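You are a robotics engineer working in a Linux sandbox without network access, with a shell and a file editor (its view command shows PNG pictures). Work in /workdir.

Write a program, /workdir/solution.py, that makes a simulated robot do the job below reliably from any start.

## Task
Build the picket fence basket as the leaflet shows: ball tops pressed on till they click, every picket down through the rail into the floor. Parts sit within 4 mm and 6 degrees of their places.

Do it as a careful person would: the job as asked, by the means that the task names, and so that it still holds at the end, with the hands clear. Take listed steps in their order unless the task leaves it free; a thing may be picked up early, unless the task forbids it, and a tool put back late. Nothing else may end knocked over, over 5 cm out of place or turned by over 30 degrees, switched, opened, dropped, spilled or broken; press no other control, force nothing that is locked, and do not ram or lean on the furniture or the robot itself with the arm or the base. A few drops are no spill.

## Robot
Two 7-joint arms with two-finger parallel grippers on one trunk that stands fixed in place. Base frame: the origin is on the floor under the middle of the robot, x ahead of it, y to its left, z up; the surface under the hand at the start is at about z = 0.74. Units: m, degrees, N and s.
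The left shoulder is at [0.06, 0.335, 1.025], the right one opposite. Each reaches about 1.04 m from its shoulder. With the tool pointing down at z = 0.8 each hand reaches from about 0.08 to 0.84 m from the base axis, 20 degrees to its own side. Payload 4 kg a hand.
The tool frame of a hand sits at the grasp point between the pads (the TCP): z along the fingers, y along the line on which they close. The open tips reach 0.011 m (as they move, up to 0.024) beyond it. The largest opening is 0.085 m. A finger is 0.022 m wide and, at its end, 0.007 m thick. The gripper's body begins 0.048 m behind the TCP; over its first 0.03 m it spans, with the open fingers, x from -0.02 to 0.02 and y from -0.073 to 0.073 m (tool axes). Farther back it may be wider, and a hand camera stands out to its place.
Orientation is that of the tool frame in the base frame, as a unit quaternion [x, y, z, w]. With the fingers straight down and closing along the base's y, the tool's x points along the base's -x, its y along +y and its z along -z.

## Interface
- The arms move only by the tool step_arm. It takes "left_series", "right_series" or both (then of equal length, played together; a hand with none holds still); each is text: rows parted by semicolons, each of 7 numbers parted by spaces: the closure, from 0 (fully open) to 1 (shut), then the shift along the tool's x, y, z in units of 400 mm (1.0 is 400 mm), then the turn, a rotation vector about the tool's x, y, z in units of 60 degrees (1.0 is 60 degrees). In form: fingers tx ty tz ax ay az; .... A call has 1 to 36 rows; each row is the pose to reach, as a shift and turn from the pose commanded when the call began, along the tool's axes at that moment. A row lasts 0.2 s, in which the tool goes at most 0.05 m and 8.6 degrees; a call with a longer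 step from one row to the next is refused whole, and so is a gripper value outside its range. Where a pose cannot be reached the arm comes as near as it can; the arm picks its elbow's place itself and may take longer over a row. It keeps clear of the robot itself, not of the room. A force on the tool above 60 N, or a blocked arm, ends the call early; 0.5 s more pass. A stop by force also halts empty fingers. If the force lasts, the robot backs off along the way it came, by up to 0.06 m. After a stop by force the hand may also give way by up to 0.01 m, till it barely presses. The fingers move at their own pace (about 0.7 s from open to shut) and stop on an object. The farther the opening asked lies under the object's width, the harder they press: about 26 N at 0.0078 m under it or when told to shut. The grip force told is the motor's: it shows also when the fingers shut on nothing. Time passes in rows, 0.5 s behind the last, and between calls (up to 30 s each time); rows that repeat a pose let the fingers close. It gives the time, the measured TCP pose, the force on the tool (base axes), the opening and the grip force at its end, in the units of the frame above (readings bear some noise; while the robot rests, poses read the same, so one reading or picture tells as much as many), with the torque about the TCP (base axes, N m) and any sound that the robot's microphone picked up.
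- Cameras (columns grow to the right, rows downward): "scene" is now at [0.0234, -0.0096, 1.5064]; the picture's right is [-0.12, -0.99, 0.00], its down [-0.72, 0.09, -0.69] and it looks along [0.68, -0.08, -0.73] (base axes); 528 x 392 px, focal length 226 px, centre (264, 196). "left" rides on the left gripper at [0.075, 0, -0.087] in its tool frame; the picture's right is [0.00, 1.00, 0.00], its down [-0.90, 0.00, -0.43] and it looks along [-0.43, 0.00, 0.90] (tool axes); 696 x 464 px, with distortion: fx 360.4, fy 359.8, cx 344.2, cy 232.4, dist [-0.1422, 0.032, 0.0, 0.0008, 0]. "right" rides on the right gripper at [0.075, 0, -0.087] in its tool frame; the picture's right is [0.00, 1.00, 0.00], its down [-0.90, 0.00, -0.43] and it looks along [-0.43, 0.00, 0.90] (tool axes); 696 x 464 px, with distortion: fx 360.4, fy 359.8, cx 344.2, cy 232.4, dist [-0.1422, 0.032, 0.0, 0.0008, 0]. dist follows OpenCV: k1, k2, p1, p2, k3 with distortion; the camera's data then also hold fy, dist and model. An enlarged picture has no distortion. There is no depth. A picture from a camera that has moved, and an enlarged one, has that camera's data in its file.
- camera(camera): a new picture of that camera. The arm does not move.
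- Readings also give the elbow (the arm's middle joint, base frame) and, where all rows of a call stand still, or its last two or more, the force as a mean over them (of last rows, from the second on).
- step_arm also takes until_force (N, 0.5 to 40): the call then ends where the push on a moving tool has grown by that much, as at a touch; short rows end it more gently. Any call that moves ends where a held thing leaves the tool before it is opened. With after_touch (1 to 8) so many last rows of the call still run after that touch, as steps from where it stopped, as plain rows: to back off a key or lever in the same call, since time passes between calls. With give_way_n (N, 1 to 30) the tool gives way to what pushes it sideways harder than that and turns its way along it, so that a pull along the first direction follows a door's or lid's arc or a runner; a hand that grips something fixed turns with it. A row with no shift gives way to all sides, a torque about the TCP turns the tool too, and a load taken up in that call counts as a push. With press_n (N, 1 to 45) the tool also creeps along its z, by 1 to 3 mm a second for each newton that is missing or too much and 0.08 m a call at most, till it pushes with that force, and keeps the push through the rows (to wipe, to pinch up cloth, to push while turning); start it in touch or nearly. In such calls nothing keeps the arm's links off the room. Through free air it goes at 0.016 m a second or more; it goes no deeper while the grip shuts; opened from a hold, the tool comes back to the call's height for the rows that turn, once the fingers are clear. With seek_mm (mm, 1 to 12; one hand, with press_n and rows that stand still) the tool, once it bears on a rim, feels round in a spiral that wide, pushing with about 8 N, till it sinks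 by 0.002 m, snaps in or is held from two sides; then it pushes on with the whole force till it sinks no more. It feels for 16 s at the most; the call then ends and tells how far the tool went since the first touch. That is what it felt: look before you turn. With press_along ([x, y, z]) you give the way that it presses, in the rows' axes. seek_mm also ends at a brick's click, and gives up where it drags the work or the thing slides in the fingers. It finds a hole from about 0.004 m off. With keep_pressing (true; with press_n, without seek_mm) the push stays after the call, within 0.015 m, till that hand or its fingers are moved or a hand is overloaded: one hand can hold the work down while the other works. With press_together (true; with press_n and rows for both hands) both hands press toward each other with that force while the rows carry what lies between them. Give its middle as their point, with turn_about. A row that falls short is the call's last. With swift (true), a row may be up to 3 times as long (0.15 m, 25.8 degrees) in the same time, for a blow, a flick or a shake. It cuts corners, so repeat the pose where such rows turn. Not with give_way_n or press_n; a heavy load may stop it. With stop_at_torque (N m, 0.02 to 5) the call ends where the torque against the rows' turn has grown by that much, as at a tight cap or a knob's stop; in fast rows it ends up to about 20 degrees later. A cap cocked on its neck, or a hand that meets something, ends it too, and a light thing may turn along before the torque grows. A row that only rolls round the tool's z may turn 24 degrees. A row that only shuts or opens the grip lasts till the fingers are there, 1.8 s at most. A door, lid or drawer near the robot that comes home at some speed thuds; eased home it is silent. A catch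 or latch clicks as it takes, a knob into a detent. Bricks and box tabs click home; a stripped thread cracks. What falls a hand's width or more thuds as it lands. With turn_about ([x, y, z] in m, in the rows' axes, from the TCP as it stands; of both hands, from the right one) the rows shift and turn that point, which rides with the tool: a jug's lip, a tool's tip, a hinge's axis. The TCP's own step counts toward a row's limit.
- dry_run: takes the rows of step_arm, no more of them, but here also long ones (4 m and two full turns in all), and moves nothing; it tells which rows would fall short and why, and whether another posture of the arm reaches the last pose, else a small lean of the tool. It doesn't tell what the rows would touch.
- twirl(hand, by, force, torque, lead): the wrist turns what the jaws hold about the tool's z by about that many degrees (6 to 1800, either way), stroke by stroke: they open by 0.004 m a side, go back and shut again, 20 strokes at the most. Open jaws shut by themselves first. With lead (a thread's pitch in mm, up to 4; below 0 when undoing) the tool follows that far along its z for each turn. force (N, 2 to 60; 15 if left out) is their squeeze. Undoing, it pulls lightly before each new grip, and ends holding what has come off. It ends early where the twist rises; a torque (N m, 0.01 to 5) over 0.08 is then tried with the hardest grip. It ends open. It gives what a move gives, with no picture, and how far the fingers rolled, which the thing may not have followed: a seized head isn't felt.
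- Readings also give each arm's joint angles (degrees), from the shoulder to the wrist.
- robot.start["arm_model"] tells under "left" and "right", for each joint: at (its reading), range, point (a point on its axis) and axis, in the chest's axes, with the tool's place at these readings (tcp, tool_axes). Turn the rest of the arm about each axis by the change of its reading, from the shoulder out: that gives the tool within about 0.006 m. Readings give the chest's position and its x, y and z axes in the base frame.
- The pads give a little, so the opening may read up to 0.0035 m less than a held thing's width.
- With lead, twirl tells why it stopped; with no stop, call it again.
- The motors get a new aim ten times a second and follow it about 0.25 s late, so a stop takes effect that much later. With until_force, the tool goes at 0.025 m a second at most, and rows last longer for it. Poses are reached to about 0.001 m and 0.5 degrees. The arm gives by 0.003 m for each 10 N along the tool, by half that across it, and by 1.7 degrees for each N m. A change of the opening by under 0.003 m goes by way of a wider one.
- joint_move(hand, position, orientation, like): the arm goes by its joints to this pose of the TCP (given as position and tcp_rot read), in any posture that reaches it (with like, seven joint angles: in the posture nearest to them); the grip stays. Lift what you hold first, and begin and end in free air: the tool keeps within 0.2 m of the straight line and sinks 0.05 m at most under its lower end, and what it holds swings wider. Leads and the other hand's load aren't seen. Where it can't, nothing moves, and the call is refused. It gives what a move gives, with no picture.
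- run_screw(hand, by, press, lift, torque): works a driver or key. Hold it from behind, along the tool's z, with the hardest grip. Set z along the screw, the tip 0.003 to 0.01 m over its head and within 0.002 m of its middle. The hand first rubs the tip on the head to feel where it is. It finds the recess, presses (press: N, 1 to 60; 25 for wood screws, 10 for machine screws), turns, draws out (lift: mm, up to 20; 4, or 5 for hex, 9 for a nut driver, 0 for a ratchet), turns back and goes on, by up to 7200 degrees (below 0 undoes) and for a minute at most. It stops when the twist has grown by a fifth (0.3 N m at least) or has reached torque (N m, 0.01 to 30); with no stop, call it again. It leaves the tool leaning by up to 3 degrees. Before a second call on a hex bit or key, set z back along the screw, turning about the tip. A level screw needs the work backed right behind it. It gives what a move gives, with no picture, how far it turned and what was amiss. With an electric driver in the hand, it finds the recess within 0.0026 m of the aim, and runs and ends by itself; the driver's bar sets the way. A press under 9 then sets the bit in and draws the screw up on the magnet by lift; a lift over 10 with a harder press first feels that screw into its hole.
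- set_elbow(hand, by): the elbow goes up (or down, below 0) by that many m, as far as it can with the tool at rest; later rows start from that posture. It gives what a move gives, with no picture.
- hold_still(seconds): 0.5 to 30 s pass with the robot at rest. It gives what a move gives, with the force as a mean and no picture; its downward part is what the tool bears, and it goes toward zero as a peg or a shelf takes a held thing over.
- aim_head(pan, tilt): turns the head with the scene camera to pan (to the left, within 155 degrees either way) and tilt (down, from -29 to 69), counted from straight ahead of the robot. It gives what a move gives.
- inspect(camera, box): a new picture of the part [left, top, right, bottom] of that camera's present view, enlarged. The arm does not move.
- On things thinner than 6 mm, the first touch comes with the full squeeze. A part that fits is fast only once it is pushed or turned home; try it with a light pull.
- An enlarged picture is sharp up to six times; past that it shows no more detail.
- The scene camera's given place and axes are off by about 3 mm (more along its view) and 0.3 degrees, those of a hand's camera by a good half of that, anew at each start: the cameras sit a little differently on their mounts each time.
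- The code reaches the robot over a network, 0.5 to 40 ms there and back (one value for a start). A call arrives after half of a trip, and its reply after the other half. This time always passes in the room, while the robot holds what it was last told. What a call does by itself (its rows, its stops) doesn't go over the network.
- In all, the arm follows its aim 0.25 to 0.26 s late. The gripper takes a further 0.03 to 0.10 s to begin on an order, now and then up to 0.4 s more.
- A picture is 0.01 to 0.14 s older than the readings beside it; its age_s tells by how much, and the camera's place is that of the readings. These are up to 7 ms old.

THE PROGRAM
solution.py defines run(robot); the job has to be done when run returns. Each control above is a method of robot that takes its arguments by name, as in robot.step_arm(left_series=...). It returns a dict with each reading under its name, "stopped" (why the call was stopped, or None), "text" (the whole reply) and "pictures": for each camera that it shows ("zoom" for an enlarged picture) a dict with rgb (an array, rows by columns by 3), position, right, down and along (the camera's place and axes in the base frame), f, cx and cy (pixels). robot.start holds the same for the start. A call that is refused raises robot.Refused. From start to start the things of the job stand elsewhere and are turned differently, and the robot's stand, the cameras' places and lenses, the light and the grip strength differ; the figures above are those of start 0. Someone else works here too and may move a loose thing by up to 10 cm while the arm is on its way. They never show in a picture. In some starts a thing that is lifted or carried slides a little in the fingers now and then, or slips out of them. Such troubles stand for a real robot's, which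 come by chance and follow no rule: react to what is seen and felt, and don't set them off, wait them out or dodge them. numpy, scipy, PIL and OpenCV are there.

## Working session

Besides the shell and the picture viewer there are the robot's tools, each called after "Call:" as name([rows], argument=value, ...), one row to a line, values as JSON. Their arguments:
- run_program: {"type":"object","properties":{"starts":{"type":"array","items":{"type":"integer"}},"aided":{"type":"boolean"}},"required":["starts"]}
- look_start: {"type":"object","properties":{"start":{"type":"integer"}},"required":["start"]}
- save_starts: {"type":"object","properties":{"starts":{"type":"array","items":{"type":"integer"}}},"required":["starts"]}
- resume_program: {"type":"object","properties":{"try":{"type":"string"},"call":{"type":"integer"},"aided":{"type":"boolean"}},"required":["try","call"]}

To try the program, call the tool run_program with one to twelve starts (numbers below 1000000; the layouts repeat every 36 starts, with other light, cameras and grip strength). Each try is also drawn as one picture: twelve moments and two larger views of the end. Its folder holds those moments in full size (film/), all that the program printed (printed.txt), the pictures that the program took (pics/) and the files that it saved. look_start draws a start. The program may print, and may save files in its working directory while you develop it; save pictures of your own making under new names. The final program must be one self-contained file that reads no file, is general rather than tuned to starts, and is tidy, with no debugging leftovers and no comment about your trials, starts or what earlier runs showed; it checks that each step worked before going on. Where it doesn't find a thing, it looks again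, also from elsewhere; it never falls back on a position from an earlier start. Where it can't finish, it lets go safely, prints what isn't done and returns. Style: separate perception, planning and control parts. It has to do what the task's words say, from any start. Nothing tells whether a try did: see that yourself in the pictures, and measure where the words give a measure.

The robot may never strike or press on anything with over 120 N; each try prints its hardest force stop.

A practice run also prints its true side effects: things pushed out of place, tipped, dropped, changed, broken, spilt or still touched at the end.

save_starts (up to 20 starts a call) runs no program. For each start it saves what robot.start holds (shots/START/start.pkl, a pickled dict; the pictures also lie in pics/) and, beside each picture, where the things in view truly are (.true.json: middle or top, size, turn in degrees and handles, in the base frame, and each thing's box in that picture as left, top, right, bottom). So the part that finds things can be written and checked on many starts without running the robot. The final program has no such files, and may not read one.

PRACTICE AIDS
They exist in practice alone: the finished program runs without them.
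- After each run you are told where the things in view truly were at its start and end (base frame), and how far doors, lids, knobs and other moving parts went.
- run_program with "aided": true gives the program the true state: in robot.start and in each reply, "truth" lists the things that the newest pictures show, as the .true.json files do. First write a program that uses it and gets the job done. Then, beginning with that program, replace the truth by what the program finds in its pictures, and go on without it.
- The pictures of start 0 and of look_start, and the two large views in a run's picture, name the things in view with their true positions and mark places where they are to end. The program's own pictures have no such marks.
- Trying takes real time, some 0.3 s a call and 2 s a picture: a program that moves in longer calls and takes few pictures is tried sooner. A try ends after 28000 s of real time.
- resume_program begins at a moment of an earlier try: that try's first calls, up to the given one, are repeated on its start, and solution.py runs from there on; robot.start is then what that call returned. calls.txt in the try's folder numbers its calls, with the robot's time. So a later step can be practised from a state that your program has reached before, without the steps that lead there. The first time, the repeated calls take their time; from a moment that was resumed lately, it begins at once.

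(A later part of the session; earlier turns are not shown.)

```bash
cd /workdir; ls; ls src dev runs | head -120; wc -l src/*.py dev/*.py
```

```text
dev
pics
runs
shots
solution.py
src
src_v1
start0
dev:
a.png
balls.pkl
base.py
build.sh
cheat.py
cmap.py
collect.py
debug.py
dropper.py
ed.py
lib.py
lint.py
m1.png
mont.py
ortho.py
p_noise.py
probe_lib.py
sum.sh
survey.py
t_b.py
t_col.py
t_f0.py
t_f1.py
t_held.py
t_held0.py
t_ik.py
t_plan.py
t_post.py
t_tray.py
t_why.py
t_x.py
tile.py
u.py

runs:
003_start9
004_start0
005_start0
006_start0
007_start0
008_start2
009_start1
009_start11
009_start12
009_start15
009_start20
009_start27
009_start29
009_start30
009_start31
009_start4
009_start7
009_start8
010_start12
010_start9
011_start0
011_start12
011_start20
012_start0
012_start12
012_start20
013_start0
013_start1
013_start10
013_start11
013_start20
013_start3
013_start4
013_start5
013_start6
013_start7
013_start8
013_start9
014_start2
015_start1
015_start13
015_start14

src:
10_head.py
20_kit.py
30_view.py
40_find.py
45_search.py
50_plan.py
55_grasp.py
58_bench.py
59_planner.py
60_control.py
65_scout.py
70_job.py
   106 src/10_head.py
    83 src/20_kit.py
   304 src/30_view.py
   128 src/40_find.py
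   211 src/45_search.py
   297 src/50_plan.py
   326 src/55_grasp.py
   171 src/58_bench.py
   105 src/59_planner.py
   195 src/60_control.py
   228 src/65_scout.py
   289 src/70_job.py
    67 dev/base.py
     1 dev/cheat.py
    43 dev/cmap.py
    25 dev/collect.py
    67 dev/debug.py
    35 dev/dropper.py
     7 dev/ed.py
    37 dev/lib.py
    12 dev/lint.py
     9 dev/mont.py
    12 dev/ortho.py
    18 dev/p_noise.py
    49 dev/probe_lib.py
    51 dev/survey.py
    19 dev/t_b.py
    29 dev/t_col.py
    13 dev/t_f0.py
    21 dev/t_f1.py
    35 dev/t_held.py
    11 dev/t_held0.py
    20 dev/t_ik.py
    42 dev/t_plan.py
    29 dev/t_post.py
    21 dev/t_tray.py
    13 dev/t_why.py
     7 dev/t_x.py
    11 dev/tile.py
    35 dev/u.py
  3182 total
```

```bash
cd /workdir; cat src/10_head.py src/20_kit.py
```

```text
"""Builds the picket fence basket in the leaflet's order: posts, rail, ball tops, pickets.

Parts of this file:
  kit and geometry   the shapes of the kit and small pose helpers
  perception         finds the tray and the parts in pictures
  planning           reach, collisions, grasps and paths
  control            moves the hands and takes the pictures
  job                the leaflet's steps, each with its check

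Lengths are in metres and angles in degrees. A pose is a 4 x 4 matrix in the base frame.
"""
import itertools
from collections import defaultdict
from contextlib import suppress
from dataclasses import dataclass, replace
from functools import cache, cached_property

import cv2
import numpy as np
from scipy import ndimage
from scipy.optimize import least_squares
from scipy.spatial import ConvexHull, KDTree
from scipy.spatial.transform import Rotation


class Setback(Exception):
    """A step did not go as planned; the job may look again and retry it."""


# ----------------------------------------------------------------------------------------------
# Geometry
# ----------------------------------------------------------------------------------------------

EX, EY, EZ = np.eye(3)


def unit(v):
    v = np.asarray(v, float)
    return v / np.maximum(np.linalg.norm(v, axis=-1, keepdims=True), 1e-12)


def shift(x, y=None, z=None):
    pose = np.eye(4)
    pose[:3, 3] = x if y is None else (x, y, z)
    return pose


def turn(rotation_vector):
    pose = np.eye(4)
    pose[:3, :3] = cv2.Rodrigues(np.radians(np.asarray(rotation_vector, float)))[0]
    return pose


def inverse(pose):
    return np.linalg.inv(pose)


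def origin(pose):
    return pose[..., :3, 3]


def axis(pose, i):
    return pose[..., :3, i]


def carry(pose, points):
    """Points given in the frame of a pose, in the frame that the pose is given in."""
    return np.asarray(points, float) @ pose[:3, :3].T + pose[:3, 3]


def turn_of(pose):
    return Rotation.from_matrix(pose[:3, :3]).as_rotvec(degrees=True)


def yaw_of(pose):
    return np.degrees(np.arctan2(pose[1, 0], pose[0, 0]))


def tilt_of(pose):
    return np.degrees(np.arccos(np.clip(pose[2, 2], -1, 1)))


def gap(a, b):
    """Distance and angle between two poses."""
    return np.linalg.norm(origin(a) - origin(b)), np.linalg.norm(turn_of(inverse(a) @ b))


def swing(a, b):
    """Rotation vector of the shortest turn from direction a to direction b."""
    normal = np.cross(a, b)
    return unit(normal) * np.degrees(np.arctan2(np.linalg.norm(normal), np.dot(a, b)))


def nudge(pose, step):
    """The pose shifted by step[:3] and turned by step[3:], both in its own axes."""
    return pose @ shift(step[:3]) @ turn(step[3:])


def raised(pose, height):
    return shift(0, 0, height) @ pose


def wrap(angle):
    return (angle + 180) % 360 - 180


# ----------------------------------------------------------------------------------------------
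# The kit. Its frame lies in the middle of the basket floor's top face, x toward the back.
# A part's frame lies in the middle of its foot; that of a ball top in the middle of its ball.
# ----------------------------------------------------------------------------------------------

MAT_Z, TABLE_Z = -0.020, -0.032
TABLE_HEIGHT, BENCH_HALF = 0.740, 0.650
MAT_X, MAT_Y = (-0.200, 0.120), (-0.378, 0.378)
FLOOR_HALF, RAIL_HALF, RAIL_WINDOW = (0.078, 0.102), (0.076, 0.100), (0.052, 0.076)
RAIL_THICKNESS, RAIL_SEAT = 0.008, 0.082
HOLES = [(0.064, -0.088), (0.064, 0.088), (-0.064, -0.088), (-0.064, 0.088)]
FLOOR_HOLE_RADIUS, RAIL_HOLE_RADIUS, SLOT_HALF = 0.0072, 0.0066, (0.0043, 0.0138)

POST_SEAT, PICKET_SEAT, BALL_SEAT = -0.015, -0.016, 0.109
BALL_RADIUS, COLLAR_RADIUS, BALL_LYING_TILT = 0.012, 0.0095, 81.6
LEAFLET_HALF, LEAFLET_HEIGHT, LEAFLET_LEAN = 0.210, 0.297, 30


@dataclass(frozen=True)
class Shape:
    """A part as convex pieces, each given by its half width at some heights. No thickness means round."""
    name: str
    pieces: tuple
    thickness: float = 0.0

    @property
    def profile(self):
        return sum(self.pieces, ())

    @property
    def foot(self):
        return self.profile[0][0]

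    @property
    def top(self):
        return self.profile[-1][0]

    @property
    def middle(self):
        return (self.foot + self.top) / 2 * EZ

    def half_width(self, heights):
        return np.interp(heights, *np.transpose(self.profile), 0, 0)

    def contains(self, points):
        x, y, z = np.moveaxis(points, -1, 0)
        if self.thickness:
            return (np.abs(y) < self.half_width(z)) & (np.abs(x) < self.thickness / 2)
        return np.hypot(x, y) < self.half_width(z)


POST = Shape("post", (((0, 0.005), (0.001, 0.006), (0.015, 0.006)), ((0.015, 0.009), (0.097, 0.009)),
                      ((0.097, 0.005), (0.114, 0.005), (0.116, 0.003))))
BALL = Shape("ball top", (((-0.019, COLLAR_RADIUS), (-0.007, COLLAR_RADIUS)),
                          ((-0.007, COLLAR_RADIUS), (-0.002, BALL_RADIUS), (0.002, BALL_RADIUS),
                           (0.008, 0.009), (0.011, 0.004))))
PICKET = Shape("picket", (((0, 0.012), (0.127, 0.012), (0.140, 0.0005)),), 0.005)
HEART = Shape("heart picket", (((0, 0.012), (0.128, 0.012), (0.133, 0.008)),
                               ((0.133, 0.008), (0.143, 0.019), (0.150, 0.024), (0.156, 0.0255),
                                (0.162, 0.023), (0.166, 0.018), (0.168, 0.012))), 0.0055)
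RAIL = Shape("rail", (((0, RAIL_HALF[1]), (RAIL_THICKNESS, RAIL_HALF[1])),), 2 * RAIL_HALF[0])

# The leaflet's steps 5 and 6: colour, place and turn of each picket.
PICKET_PLACES = [
    ("white", 0.021, 0.088, 90), ("white", -0.021, 0.088, 90), ("white", 0.064, 0.0, 0),
    ("white", 0.021, -0.088, 90), ("white", -0.021, -0.088, 90),
    ("pink", 0.064, 0.043, 0), ("pink", 0.064, -0.043, 0),
    ("pink", -0.064, 0.043, 0), ("pink", -0.064, -0.043, 0), ("red", -0.064, 0.0, 0),
]

# The tray's own holders: their sockets, and their blocks as (x from, x to, y from, y to, top).
POST_SOCKETS = [(-0.140, 0.169 + 0.054 * i, -0.017) for i in range(4)]
PICKET_SOCKETS = [(x, -0.170 - 0.055 * i, MAT_Z)
                  for x, count in ((-0.140, 3), (-0.050, 3), (0.040, 4)) for i in range(count)]
RAIL_REST = (0.020, 0.250, -0.006)
TRAY_BLOCKS = [
    (-0.078, 0.078, -0.102, 0.102, 0.0), (-0.155, -0.125, 0.146, 0.354, 0.004),
    (-0.153, -0.127, -0.303, -0.147, 0.003), (-0.063, -0.037, -0.303, -0.147, 0.003),
    (0.027, 0.053, -0.358, -0.147, 0.003),
    (-0.065, 0.105, 0.183, 0.189, -0.006), (-0.065, 0.105, 0.311, 0.317, -0.006),
]
```

```bash
cd /workdir; cat src/30_view.py src/40_find.py
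```

```text
# ----------------------------------------------------------------------------------------------
# Perception
# ----------------------------------------------------------------------------------------------

class View:
    """A picture with its camera's pose, corrected for the camera's seat, colour cast and offset."""

    def __init__(self, picture, seat=np.zeros(6), gain=1.0, offset=0.0):
        self.rgb = (np.asarray(picture["rgb"]) * gain).astype(np.float32)
        self.log = np.log(self.rgb + 8)
        self.told = shift(np.asarray(picture["position"]) - offset)
        axes = np.column_stack([picture[name] for name in ("right", "down", "along")])
        self.told[:3, :3] = Rotation.from_matrix(axes).as_matrix()
        self.pose = nudge(self.told, seat)
        self.focal = np.array([picture["f"], picture.get("fy", picture["f"])])
        self.centre = np.array([picture["cx"], picture["cy"]]) - 0.5
        self.lens = np.asarray(picture.get("dist", np.zeros(5)), float)
        self.size = np.array(self.rgb.shape[1::-1])
        self.depth = np.full(self.rgb.shape[:2], 9, np.float32)

    @property
    def eye(self):
        return origin(self.pose)

    def project(self, points, pose=None):
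        local = carry(inverse(self.pose if pose is None else pose), points)
        depth = np.maximum(local[..., 2], 1e-3)
        x, y = local[..., 0] / depth, local[..., 1] / depth
        k1, k2, p1, p2, k3 = self.lens
        r2 = np.minimum(x * x + y * y, 4)
        k = 1 + r2 * (k1 + r2 * (k2 + r2 * k3))
        bent = [x * k + 2 * p1 * x * y + p2 * (r2 + 2 * x * x),
                y * k + 2 * p2 * x * y + p1 * (r2 + 2 * y * y)]
        return np.stack(bent, -1) * self.focal + self.centre

    def rays(self, pixels):
        bent = (np.asarray(pixels, float) - self.centre) / self.focal
        flat = cv2.undistortPoints(bent.reshape(-1, 1, 2), np.eye(3), self.lens).reshape(bent.shape) if bent.size else bent
        return unit(np.concatenate([flat, np.ones_like(flat[..., :1])], -1)) @ self.pose[:3, :3].T

    def on_level(self, pixels, z):
        rays = self.rays(pixels)
        return self.eye + rays * (z - self.eye[2]) / np.minimum(rays[..., 2:], -1e-3)

    def pixel_size(self, points):
        return np.maximum((points - self.eye) @ axis(self.pose, 2), 1e-3) / self.focal[0]

    def inside(self, pixels, border=1):
        return np.all((pixels >= border) & (pixels <= self.size - 1 - border), -1)

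    def sample(self, image, pixels):
        flat = np.clip(pixels, -1e4, 1e4).astype(np.float32).reshape(-1, pixels.shape[-2], 2)
        values = cv2.remap(image, flat, None, cv2.INTER_LINEAR, borderMode=cv2.BORDER_REPLICATE)
        return values.reshape(pixels.shape[:-1] + image.shape[2:])

    def colours(self, points):
        """Logarithms of red, green and blue at these points."""
        return self.sample(self.log, self.project(points))

    def screened_by(self, cloud, spacing=0.004):
        """Notes how far off the known things are, given as points on their surfaces."""
        pixels, distances = self.project(cloud), np.linalg.norm(cloud - self.eye, axis=1)
        radii = np.minimum(0.6 * spacing / self.pixel_size(cloud) + 0.5, 90).astype(int)
        shown = np.flatnonzero(self.inside(pixels, -radii[:, None]))
        for i in shown[np.argsort(-distances[shown])]:
            cv2.circle(self.depth, np.rint(pixels[i]).astype(int), radii[i], distances[i], -1)
        return self

    def blank_out(self, points):
        """Marks all that lies within these points' outline as hidden."""
        ahead = (points - self.eye) @ axis(self.pose, 2) > 0.5 * np.linalg.norm(points - self.eye, axis=1)
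        if ahead.any():
            hull = cv2.convexHull(self.project(points[ahead]).astype(np.int32))
            cv2.polylines(cv2.fillConvexPoly(self.depth, hull, 0), [hull], True, 0, 12)

    def shows(self, points, pixels):
        distances = np.linalg.norm(points - self.eye, axis=-1)
        return self.inside(pixels) & (self.sample(self.depth, pixels) > distances - 0.004)


def warmth(log_colours):
    """High on wood, low on the teal mat."""
    return log_colours[..., 0] - log_colours[..., 2]


def redness(log_colours):
    return log_colours[..., 0] - log_colours[..., 1]


def plane_grid(xs, ys, z):
    x, y = np.meshgrid(xs, ys, indexing="ij")
    return np.stack([x, y, np.full_like(x, z)], -1)


# An outline is an array of edge samples, each a point, its tangent and its outward normal.

def edge_line(start, end, outward, spacing=0.004):
    start, end = np.array(start, float), np.array(end, float)
    count = max(1, round(np.linalg.norm(end - start) / spacing))
    return np.array([[start + (end - start) * (i + 0.5) / count, unit(end - start), outward]
                     for i in range(count)])


def edge_rectangle(x, y, z, half, outward, spacing=0.004):
    centre, sides = np.array([x, y, z]), []
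    for normal, along, a, b in ((EX, EY, *half), (EY, EX, *half[::-1])):
        for sign in (-1, 1):
            middle, reach = centre + sign * a * normal, (b - 0.0015) * along
            sides.append(edge_line(middle - reach, middle + reach, sign * outward * normal, spacing))
    return np.concatenate(sides)


def edge_circle(centre, radius, outward, first=EX, second=EY, count=12):
    angles = np.arange(count)[:, None] * 2 * np.pi / count
    radial = np.cos(angles) * first + np.sin(angles) * second
    tangent = np.cos(angles) * second - np.sin(angles) * first
    return np.stack([np.asarray(centre) + radius * radial, tangent, outward * radial], 1)


def carry_outline(pose, outline):
    moved = outline @ pose[:3, :3].T
    moved[:, 0] += origin(pose)
    return moved


def openings_outline(z, hole_radius):
    slots = [edge_rectangle(x, y, z, SLOT_HALF[::-1] if turned else SLOT_HALF, -1)
             for _, x, y, turned in PICKET_PLACES]
    return np.concatenate(slots + [edge_circle((x, y, z), hole_radius, -1) for x, y in HOLES])


def skyline(outline, eye):
    """The part of a top face's rim whose side wall is hidden from the eye."""
    return outline[np.sum(outline[:, 2] * (eye - outline[:, 0]), 1) < 0]


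def floor_outline(eye):
    rim = edge_rectangle(0, 0, 0, FLOOR_HALF, 1)
    return np.concatenate([openings_outline(0, FLOOR_HOLE_RADIUS), skyline(rim, eye)])


def rail_outline(eye):
    rim = np.concatenate([edge_rectangle(0, 0, RAIL_THICKNESS, RAIL_HALF, 1),
                          edge_rectangle(0, 0, RAIL_THICKNESS, RAIL_WINDOW, -1)])
    return np.concatenate([openings_outline(RAIL_THICKNESS, RAIL_HOLE_RADIUS), skyline(rim, eye)])


@cache
def shape_edges(shape):
    """Samples on the edges of a part's pieces, each a point, its tangent and its two faces' normals."""
    samples = []
    for piece in shape.pieces:
        hull = ConvexHull(np.concatenate([
            [(i * shape.thickness / 2, j * width, z) for i in (-1, 1) for j in (-1, 1)] if shape.thickness
            else edge_circle(z * EZ, width, 1, count=24)[:, 0] for z, width in piece]))
        for (face, corner), other in np.ndenumerate(hull.neighbors):
            normals = hull.equations[[face, other], :3]
            if other > face and normals[0] @ normals[1] < 0.999:
                start, end = hull.points[np.delete(hull.simplices[face], corner)]
                spacing = 0.004 if abs(start[2] - end[2]) > 0.03 else 0.0015
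                samples += [[*sample[:2], *normals] for sample in edge_line(start, end, EZ, spacing)]
    return np.array(samples)


def silhouette(shape, eye):
    """The outline of a part as seen from this eye."""
    if shape is RAIL:
        return rail_outline(eye)
    points, tangents, first, second = np.moveaxis(shape_edges(shape), 1, 0)
    sight, outward = unit(eye - points), unit(first + second)
    rim = np.sum(sight * first, 1) * np.sum(sight * second, 1) < 0
    hidden = shape.contains(points + 0.0003 * outward + np.arange(0, 0.04, 0.002)[:, None, None] * sight).any(0)
    return np.stack([points, tangents, outward], 1)[rim & ~hidden]


def darker_outside(slopes):
    return -slopes[..., 0]


def any_change(slopes):
    grey = slopes.mean(-1, keepdims=True)
    return np.sqrt(grey[..., 0] ** 2 + 6 * np.sum((slopes - grey) ** 2, -1))


class EdgeMatch:
    """The picture's edges that lie within some reach of an outline's samples."""

    def __init__(self, view, pose, outline, reach, contrast, camera=None):
        placed = carry_outline(pose, outline)
        points = placed[:, 0]
        pixels = view.project(points, camera)
        tangent = unit(view.project(points + 1e-4 * placed[:, 1], camera) - pixels)
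        outward = view.project(points + 1e-4 * placed[:, 2], camera) - pixels
        normal = tangent[:, ::-1] * (1, -1)
        normal *= np.sign(np.sum(normal * outward, 1))[:, None]
        scale = view.pixel_size(points)
        count = int(np.clip(2 * reach / np.median(scale), 4, 160)) + 4
        steps = np.arange(-count, count + 1) / 2
        track = pixels[:, None] + steps[:, None] * normal[:, None]
        profile = np.mean([view.sample(view.rgb, track + side * tangent[:, None])
                           for side in (-2, -1, 0, 1, 2)], 0)
        slopes = ndimage.gaussian_filter1d(profile, 1.6, axis=1, order=1)
        strength = contrast(slopes / (profile.mean(1, keepdims=True) + 15))[:, 3:-3]
        best = np.argmax(strength[:, 1:-1], 1) + 1
        before, peak, after = (strength[np.arange(len(best)), best + i] for i in (-1, 0, 1))
        offset = steps[3:-3][best] + 0.25 * (after - before) / np.maximum(2 * peak - before - after, 1e-6)
        self.shown = view.inside(track[:, 0]) & view.inside(track[:, -1]) & view.shows(points, pixels)
        keep = self.shown & (peak > 0.008) & (peak >= np.maximum(before, after))
        self.view, self.points, self.scale, self.strength = view, outline[keep, 0], scale[keep], peak[keep]
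        self.normal, self.edges = normal[keep], (pixels + offset[:, None] * normal)[keep]

    def misses(self, pose, camera=None):
        """How far each sample lies off its edge."""
        pixels = self.view.project(carry(pose, self.points), camera)
        return np.sum((pixels - self.edges) * self.normal, 1) * self.scale


def tempered(misses, scale):
    """Residuals whose squares grow only slowly for samples that caught a wrong edge."""
    return np.sign(misses) * np.sqrt(np.log1p((misses / scale) ** 2))


def fit_outline(views, pose, outline_for, freedom, reaches, contrast=darker_outside):
    """Refines a pose on picture edges. Gives the pose and the share of its outline that was seen.

    freedom: the expected error along and about each of the pose's own axes; 0 holds it fixed.
    """
    freedom, start = np.array(freedom, float), pose
    free = np.diag(freedom)[:, freedom > 0]
    state = np.zeros(free.shape[1])
    for reach in reaches:
        matches = [EdgeMatch(view, pose, outline_for(carry(inverse(pose), view.eye)), reach, contrast)
                   for view in views]

        def residuals(trial):
            misses = np.concatenate([match.misses(nudge(start, free @ trial)) for match in matches])
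            return np.concatenate([tempered(misses, reach / 4), trial])

        state = least_squares(residuals, state, method="lm", max_nfev=200).x
        pose = nudge(start, free @ state)
    hits = sum(np.sum(np.abs(match.misses(pose)) < np.maximum(0.0005, match.scale)) for match in matches)
    return pose, hits / max(sum(match.shown.sum() for match in matches), 20)


def calibrate(views_by_camera, kit):
    """Fits the kit's pose and each camera's seat to views of the floor from several sides."""
    names = list(views_by_camera)
    kit_freedom = np.array([0.02, 0.02, 0.0001, 0, 0, 3])
    seat_freedom = np.array([0.0015] * 3 + [0.15] * 3) / 4

    def unpack(state):
        seats = {name: state[6 * i + 6:6 * i + 12] * seat_freedom * (2 if name == "scene" else 1)
                 for i, name in enumerate(names)}
        return nudge(kit, state[:6] * kit_freedom), seats

    matches = []
    for name in names:
        for view in views_by_camera[name]:
            seen, share = fit_outline([view], kit, floor_outline, [0.02, 0.02, 0.005, 0.3, 0.3, 3],
                                      (0.008, 0.004, 0.002, 0.001))
            if share > 0.4:
                outline = floor_outline(carry(inverse(seen), view.eye))
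                matches.append((name, EdgeMatch(view, seen, outline, 0.0008, darker_outside)))

    def residuals(state, scale):
        pose, seats = unpack(state)
        misses = [match.misses(pose, nudge(match.view.told, seats[name])) for name, match in matches]
        return np.concatenate([tempered(miss, scale) for miss in misses] + [state * 0.0003 / scale])

    state = np.zeros(6 + 6 * len(names))
    for scale in (0.004, 0.0003):
        state = least_squares(residuals, state, args=(scale,), method="lm").x
    used = {name: sum(other == name for other, _ in matches) for name in names}
    return *unpack(state), used


def find_kit(view):
    """The kit's rough pose from an overview: the teal mat with its wooden floor and blocks."""
    cell, z = 0.005, TABLE_HEIGHT - TABLE_Z
    xs, ys = np.arange(0.0, 1.1, cell), np.arange(-0.9, 0.9, cell)
    plan = warmth(view.colours(plane_grid(xs, ys, z - 0.008))).astype(np.float32)
    around = plane_grid(np.arange(-70, 56) * cell, np.arange(-90, 91) * cell, 0)
    best = (0.4, None)
    for yaw in range(-24, 25, 2):
        x, y, _ = np.moveaxis(carry(turn(-yaw * EZ), around), -1, 0)

        def within(x0, x1, y0, y1, margin=0.0):
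            return (x > x0 - margin) & (x < x1 + margin) & (y > y0 - margin) & (y < y1 + margin)

        wood = ~within(*MAT_X, *MAT_Y)
        for block in TRAY_BLOCKS:
            wood |= within(*block[:4])
        known = within(*MAT_X, *MAT_Y, 0.03) & ~within(-0.13, 0.2, -0.42, -0.14)
        scores = cv2.matchTemplate(plan, wood.astype(np.float32), cv2.TM_CCOEFF_NORMED,
                                   mask=known.astype(np.float32))
        scores = np.where(np.abs(scores) <= 1, scores, 0)
        i, j = np.unravel_index(np.argmax(scores), scores.shape)
        if scores[i, j] > best[0]:
            best = scores[i, j], shift(xs[i + 70], ys[j + 90], z) @ turn(yaw * EZ)
    if best[1] is None:
        return None
    return fit_outline([view], best[1], floor_outline, [0.01, 0.01, 0, 0, 0, 1], (0.008, 0.006))[0]


def colour_gain(view, kit):
    """The factors that give the basket's floor the colour of pine in even light."""
    middle = plane_grid(np.linspace(-0.05, 0.05, 30), np.linspace(-0.07, 0.07, 30), 0)
    seen = view.sample(view.rgb, view.project(carry(kit, middle)))
    return np.array([190, 150, 98]) / np.maximum(np.median(seen, (0, 1)), 10)


def bluer_inside(slopes):
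    return -slopes[..., 2]


def leaflet_outline(_eye=None):
    ridge = carry(turn(LEAFLET_LEAN * EY), LEAFLET_HEIGHT * EZ)
    side = LEAFLET_HALF * EY
    return np.concatenate([edge_line(a, b, outward, 0.03) for a, b, outward in (
        (-side, side, -unit(ridge)), (ridge - side, ridge + side, unit(ridge)),
        (side, ridge + side, EY), (-side, ridge - side, -EY))])


def find_leaflet(view, kit):
    """The pose of the standing leaflet's lower front edge, by its white margin; None if not seen."""
    outline = leaflet_outline()[::2]
    feet = carry(kit, plane_grid(np.arange(0.1, 0.42, 0.008), np.arange(-0.4, 0.45, 0.008), TABLE_Z))
    feet, blue, best = feet.reshape(-1, 1, 3), cv2.GaussianBlur(view.log[..., 2], (0, 0), 0.7), (0.12, None)
    for yaw in range(-36, 37, 3):
        points, _, outward = np.moveaxis(carry_outline(turn((yaw + yaw_of(kit)) * EZ), outline), 1, 0)
        inner, outer = (view.sample(blue, view.project(feet + points + step * outward)) for step in (-0.009, 0.009))
        scores = np.clip(inner - outer, -0.3, 0.3).mean(1)
        if scores.max() > best[0]:
            best = scores.max(), shift(feet[np.argmax(scores), 0]) @ turn((yaw + yaw_of(kit)) * EZ)
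    if best[1] is None:
        return None
    return fit_outline([view], best[1], leaflet_outline, [0.02, 0.02, 0, 0, 0, 5], (0.015, 0.008), bluer_inside)[0]


PALE_RIM = 0.0008  # the outermost rim of a ball top mirrors its surroundings and isn't gold


def goldness(log_colours):
    return log_colours[..., 1] - log_colours[..., 2] - 0.7 * np.abs(redness(log_colours) - 0.15)


def gold_patches(view):
    gold = goldness(cv2.GaussianBlur(view.log, (0, 0), 1)) > 0.5
    contours, _ = cv2.findContours(gold.astype(np.uint8), cv2.RETR_EXTERNAL, cv2.CHAIN_APPROX_NONE)
    return [contour[:, 0] for contour in contours if len(contour) > 8]


def spot_balls(view, kit, leaflet, known):
    """Rough places of ball tops other than the known ones, each with the share of a ball that shows."""
    page = None if leaflet is None else cv2.convexHull(
        view.project(carry(leaflet, leaflet_outline()[:, 0])).astype(np.float32))
    spots = []
    for patch in gold_patches(view):
        place = view.on_level(patch.mean(0), origin(kit)[2] - 0.008)
        if np.all(np.abs(carry(inverse(kit), place)[:2]) < FLOOR_HALF):
            place = view.on_level(patch.mean(0), origin(kit)[2] + BALL_RADIUS)
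        rays, way = view.rays(patch), unit(place - view.eye)
        if any(np.linalg.norm(np.cross(way, other - view.eye)) < BALL_RADIUS for other in known):
            continue
        across = unit(np.cross(way, axis(view.pose, 0)))
        rim = rays @ np.column_stack([across, np.cross(way, across)]) * np.linalg.norm(place - view.eye)
        rim = (rim / BALL_RADIUS).astype(np.float32)
        share, radius = cv2.contourArea(rim) / np.pi, cv2.minEnclosingCircle(rim)[1]
        printed = page is not None and cv2.pointPolygonTest(page, patch.mean(0), True) > 3
        nearby = np.all(np.abs(carry(inverse(kit), place)[:2]) < (0.36, 0.62))
        if nearby and not printed and 0.2 < share < 1.8 and 0.7 < radius < 1.6 and share > 0.35 * radius ** 2:
            spots.append((place, share))
    return spots


def ball_misses(pose, eyes, rays):
    """How far rays pass outside a ball top, which is a convex collar under a convex head."""
    way = origin(pose) - eyes
    offsets = rays * np.sum(way * rays, 1, keepdims=True) - way
    first, angles = unit(offsets)[:, None], np.radians(np.arange(-90, 91, 6))[:, None]
    normals = np.cos(angles) * first + np.sin(angles) * np.cross(rays[:, None], first)
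    rise, reached = (normals @ axis(pose, 2))[..., None], np.sum(normals * offsets[:, None], -1)
    extents = [rise * heights + np.sqrt(1.000001 - rise ** 2) * radii for heights, radii in map(np.transpose, BALL.pieces)]
    return np.minimum(*(np.max(reached - extent.max(-1), 1) for extent in extents))


def ball_rim(views, near):
    """Eyes and rays along the rim of the gold patch that lies nearest to a place in each view."""
    rims = []
    for view in views:
        pixel, radius = view.project(near), BALL_RADIUS / view.pixel_size(near)
        patches = [patch for patch in gold_patches(view) if cv2.contourArea(patch) > radius ** 2]
        if patches:
            patch = min(patches, key=lambda patch: np.linalg.norm(patch.mean(0) - pixel))
            rays = view.rays(patch[np.linspace(0, len(patch) - 1, 90).astype(int)])
            rims.append(np.stack([np.broadcast_to(view.eye, rays.shape), rays]))
    return rims


def measure_ball(views, near, height_known=False):
    """The pose of a standing or lying ball top near a place; None if none shows there."""
    rims = ball_rim(views, near)
    if not rims:
        return None
    eyes, rays = np.concatenate(rims, 1)
    middle = rims[0][1].mean(0)
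    centre = eyes[0] + middle * (near[2] - eyes[0, 2]) / middle[2]
    fits, freedom = [], np.array([0.02, 0.02, 0 if height_known else 0.02])
    for tilt, heading in [(0, 0)] + [(BALL_LYING_TILT, heading) for heading in range(0, 360, 45)]:
        def pose_of(state):
            return shift(centre + state[:3] * freedom) @ turn((heading + state[3] * 90) * EZ) @ turn(tilt * EY)

        def misses(state):
            return ball_misses(pose_of(state), eyes, rays) + PALE_RIM * (1 + state[4] / 12)

        state = np.zeros(5)
        for scale in (0.003, 0.0007):
            state = least_squares(lambda trial: np.r_[tempered(misses(trial), scale), trial], state, method="lm").x
        off = np.abs(misses(state))
        fits.append((np.minimum(off, 0.003).mean() + (0.0002 if tilt else 0), np.mean(off < 0.0008), pose_of(state)))
    _, share, pose = min(fits, key=lambda fit: fit[0])
    return pose if share > 0.5 else None


def picket_colours(views, pickets):
    """Names the colours of the ten pickets by their rank in redness."""
    face = np.array([(0, y, z) for y in (-0.005, 0, 0.005) for z in np.linspace(0.105, 0.125, 5)])
    reds = [np.median([redness(view.colours(carry(pose, face))) for view in views]) for pose in pickets]
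    names = sorted((colour for colour, *_ in PICKET_PLACES), key=["white", "pink", "red"].index)
    return [names[rank] for rank in np.argsort(np.argsort(reds))]
```

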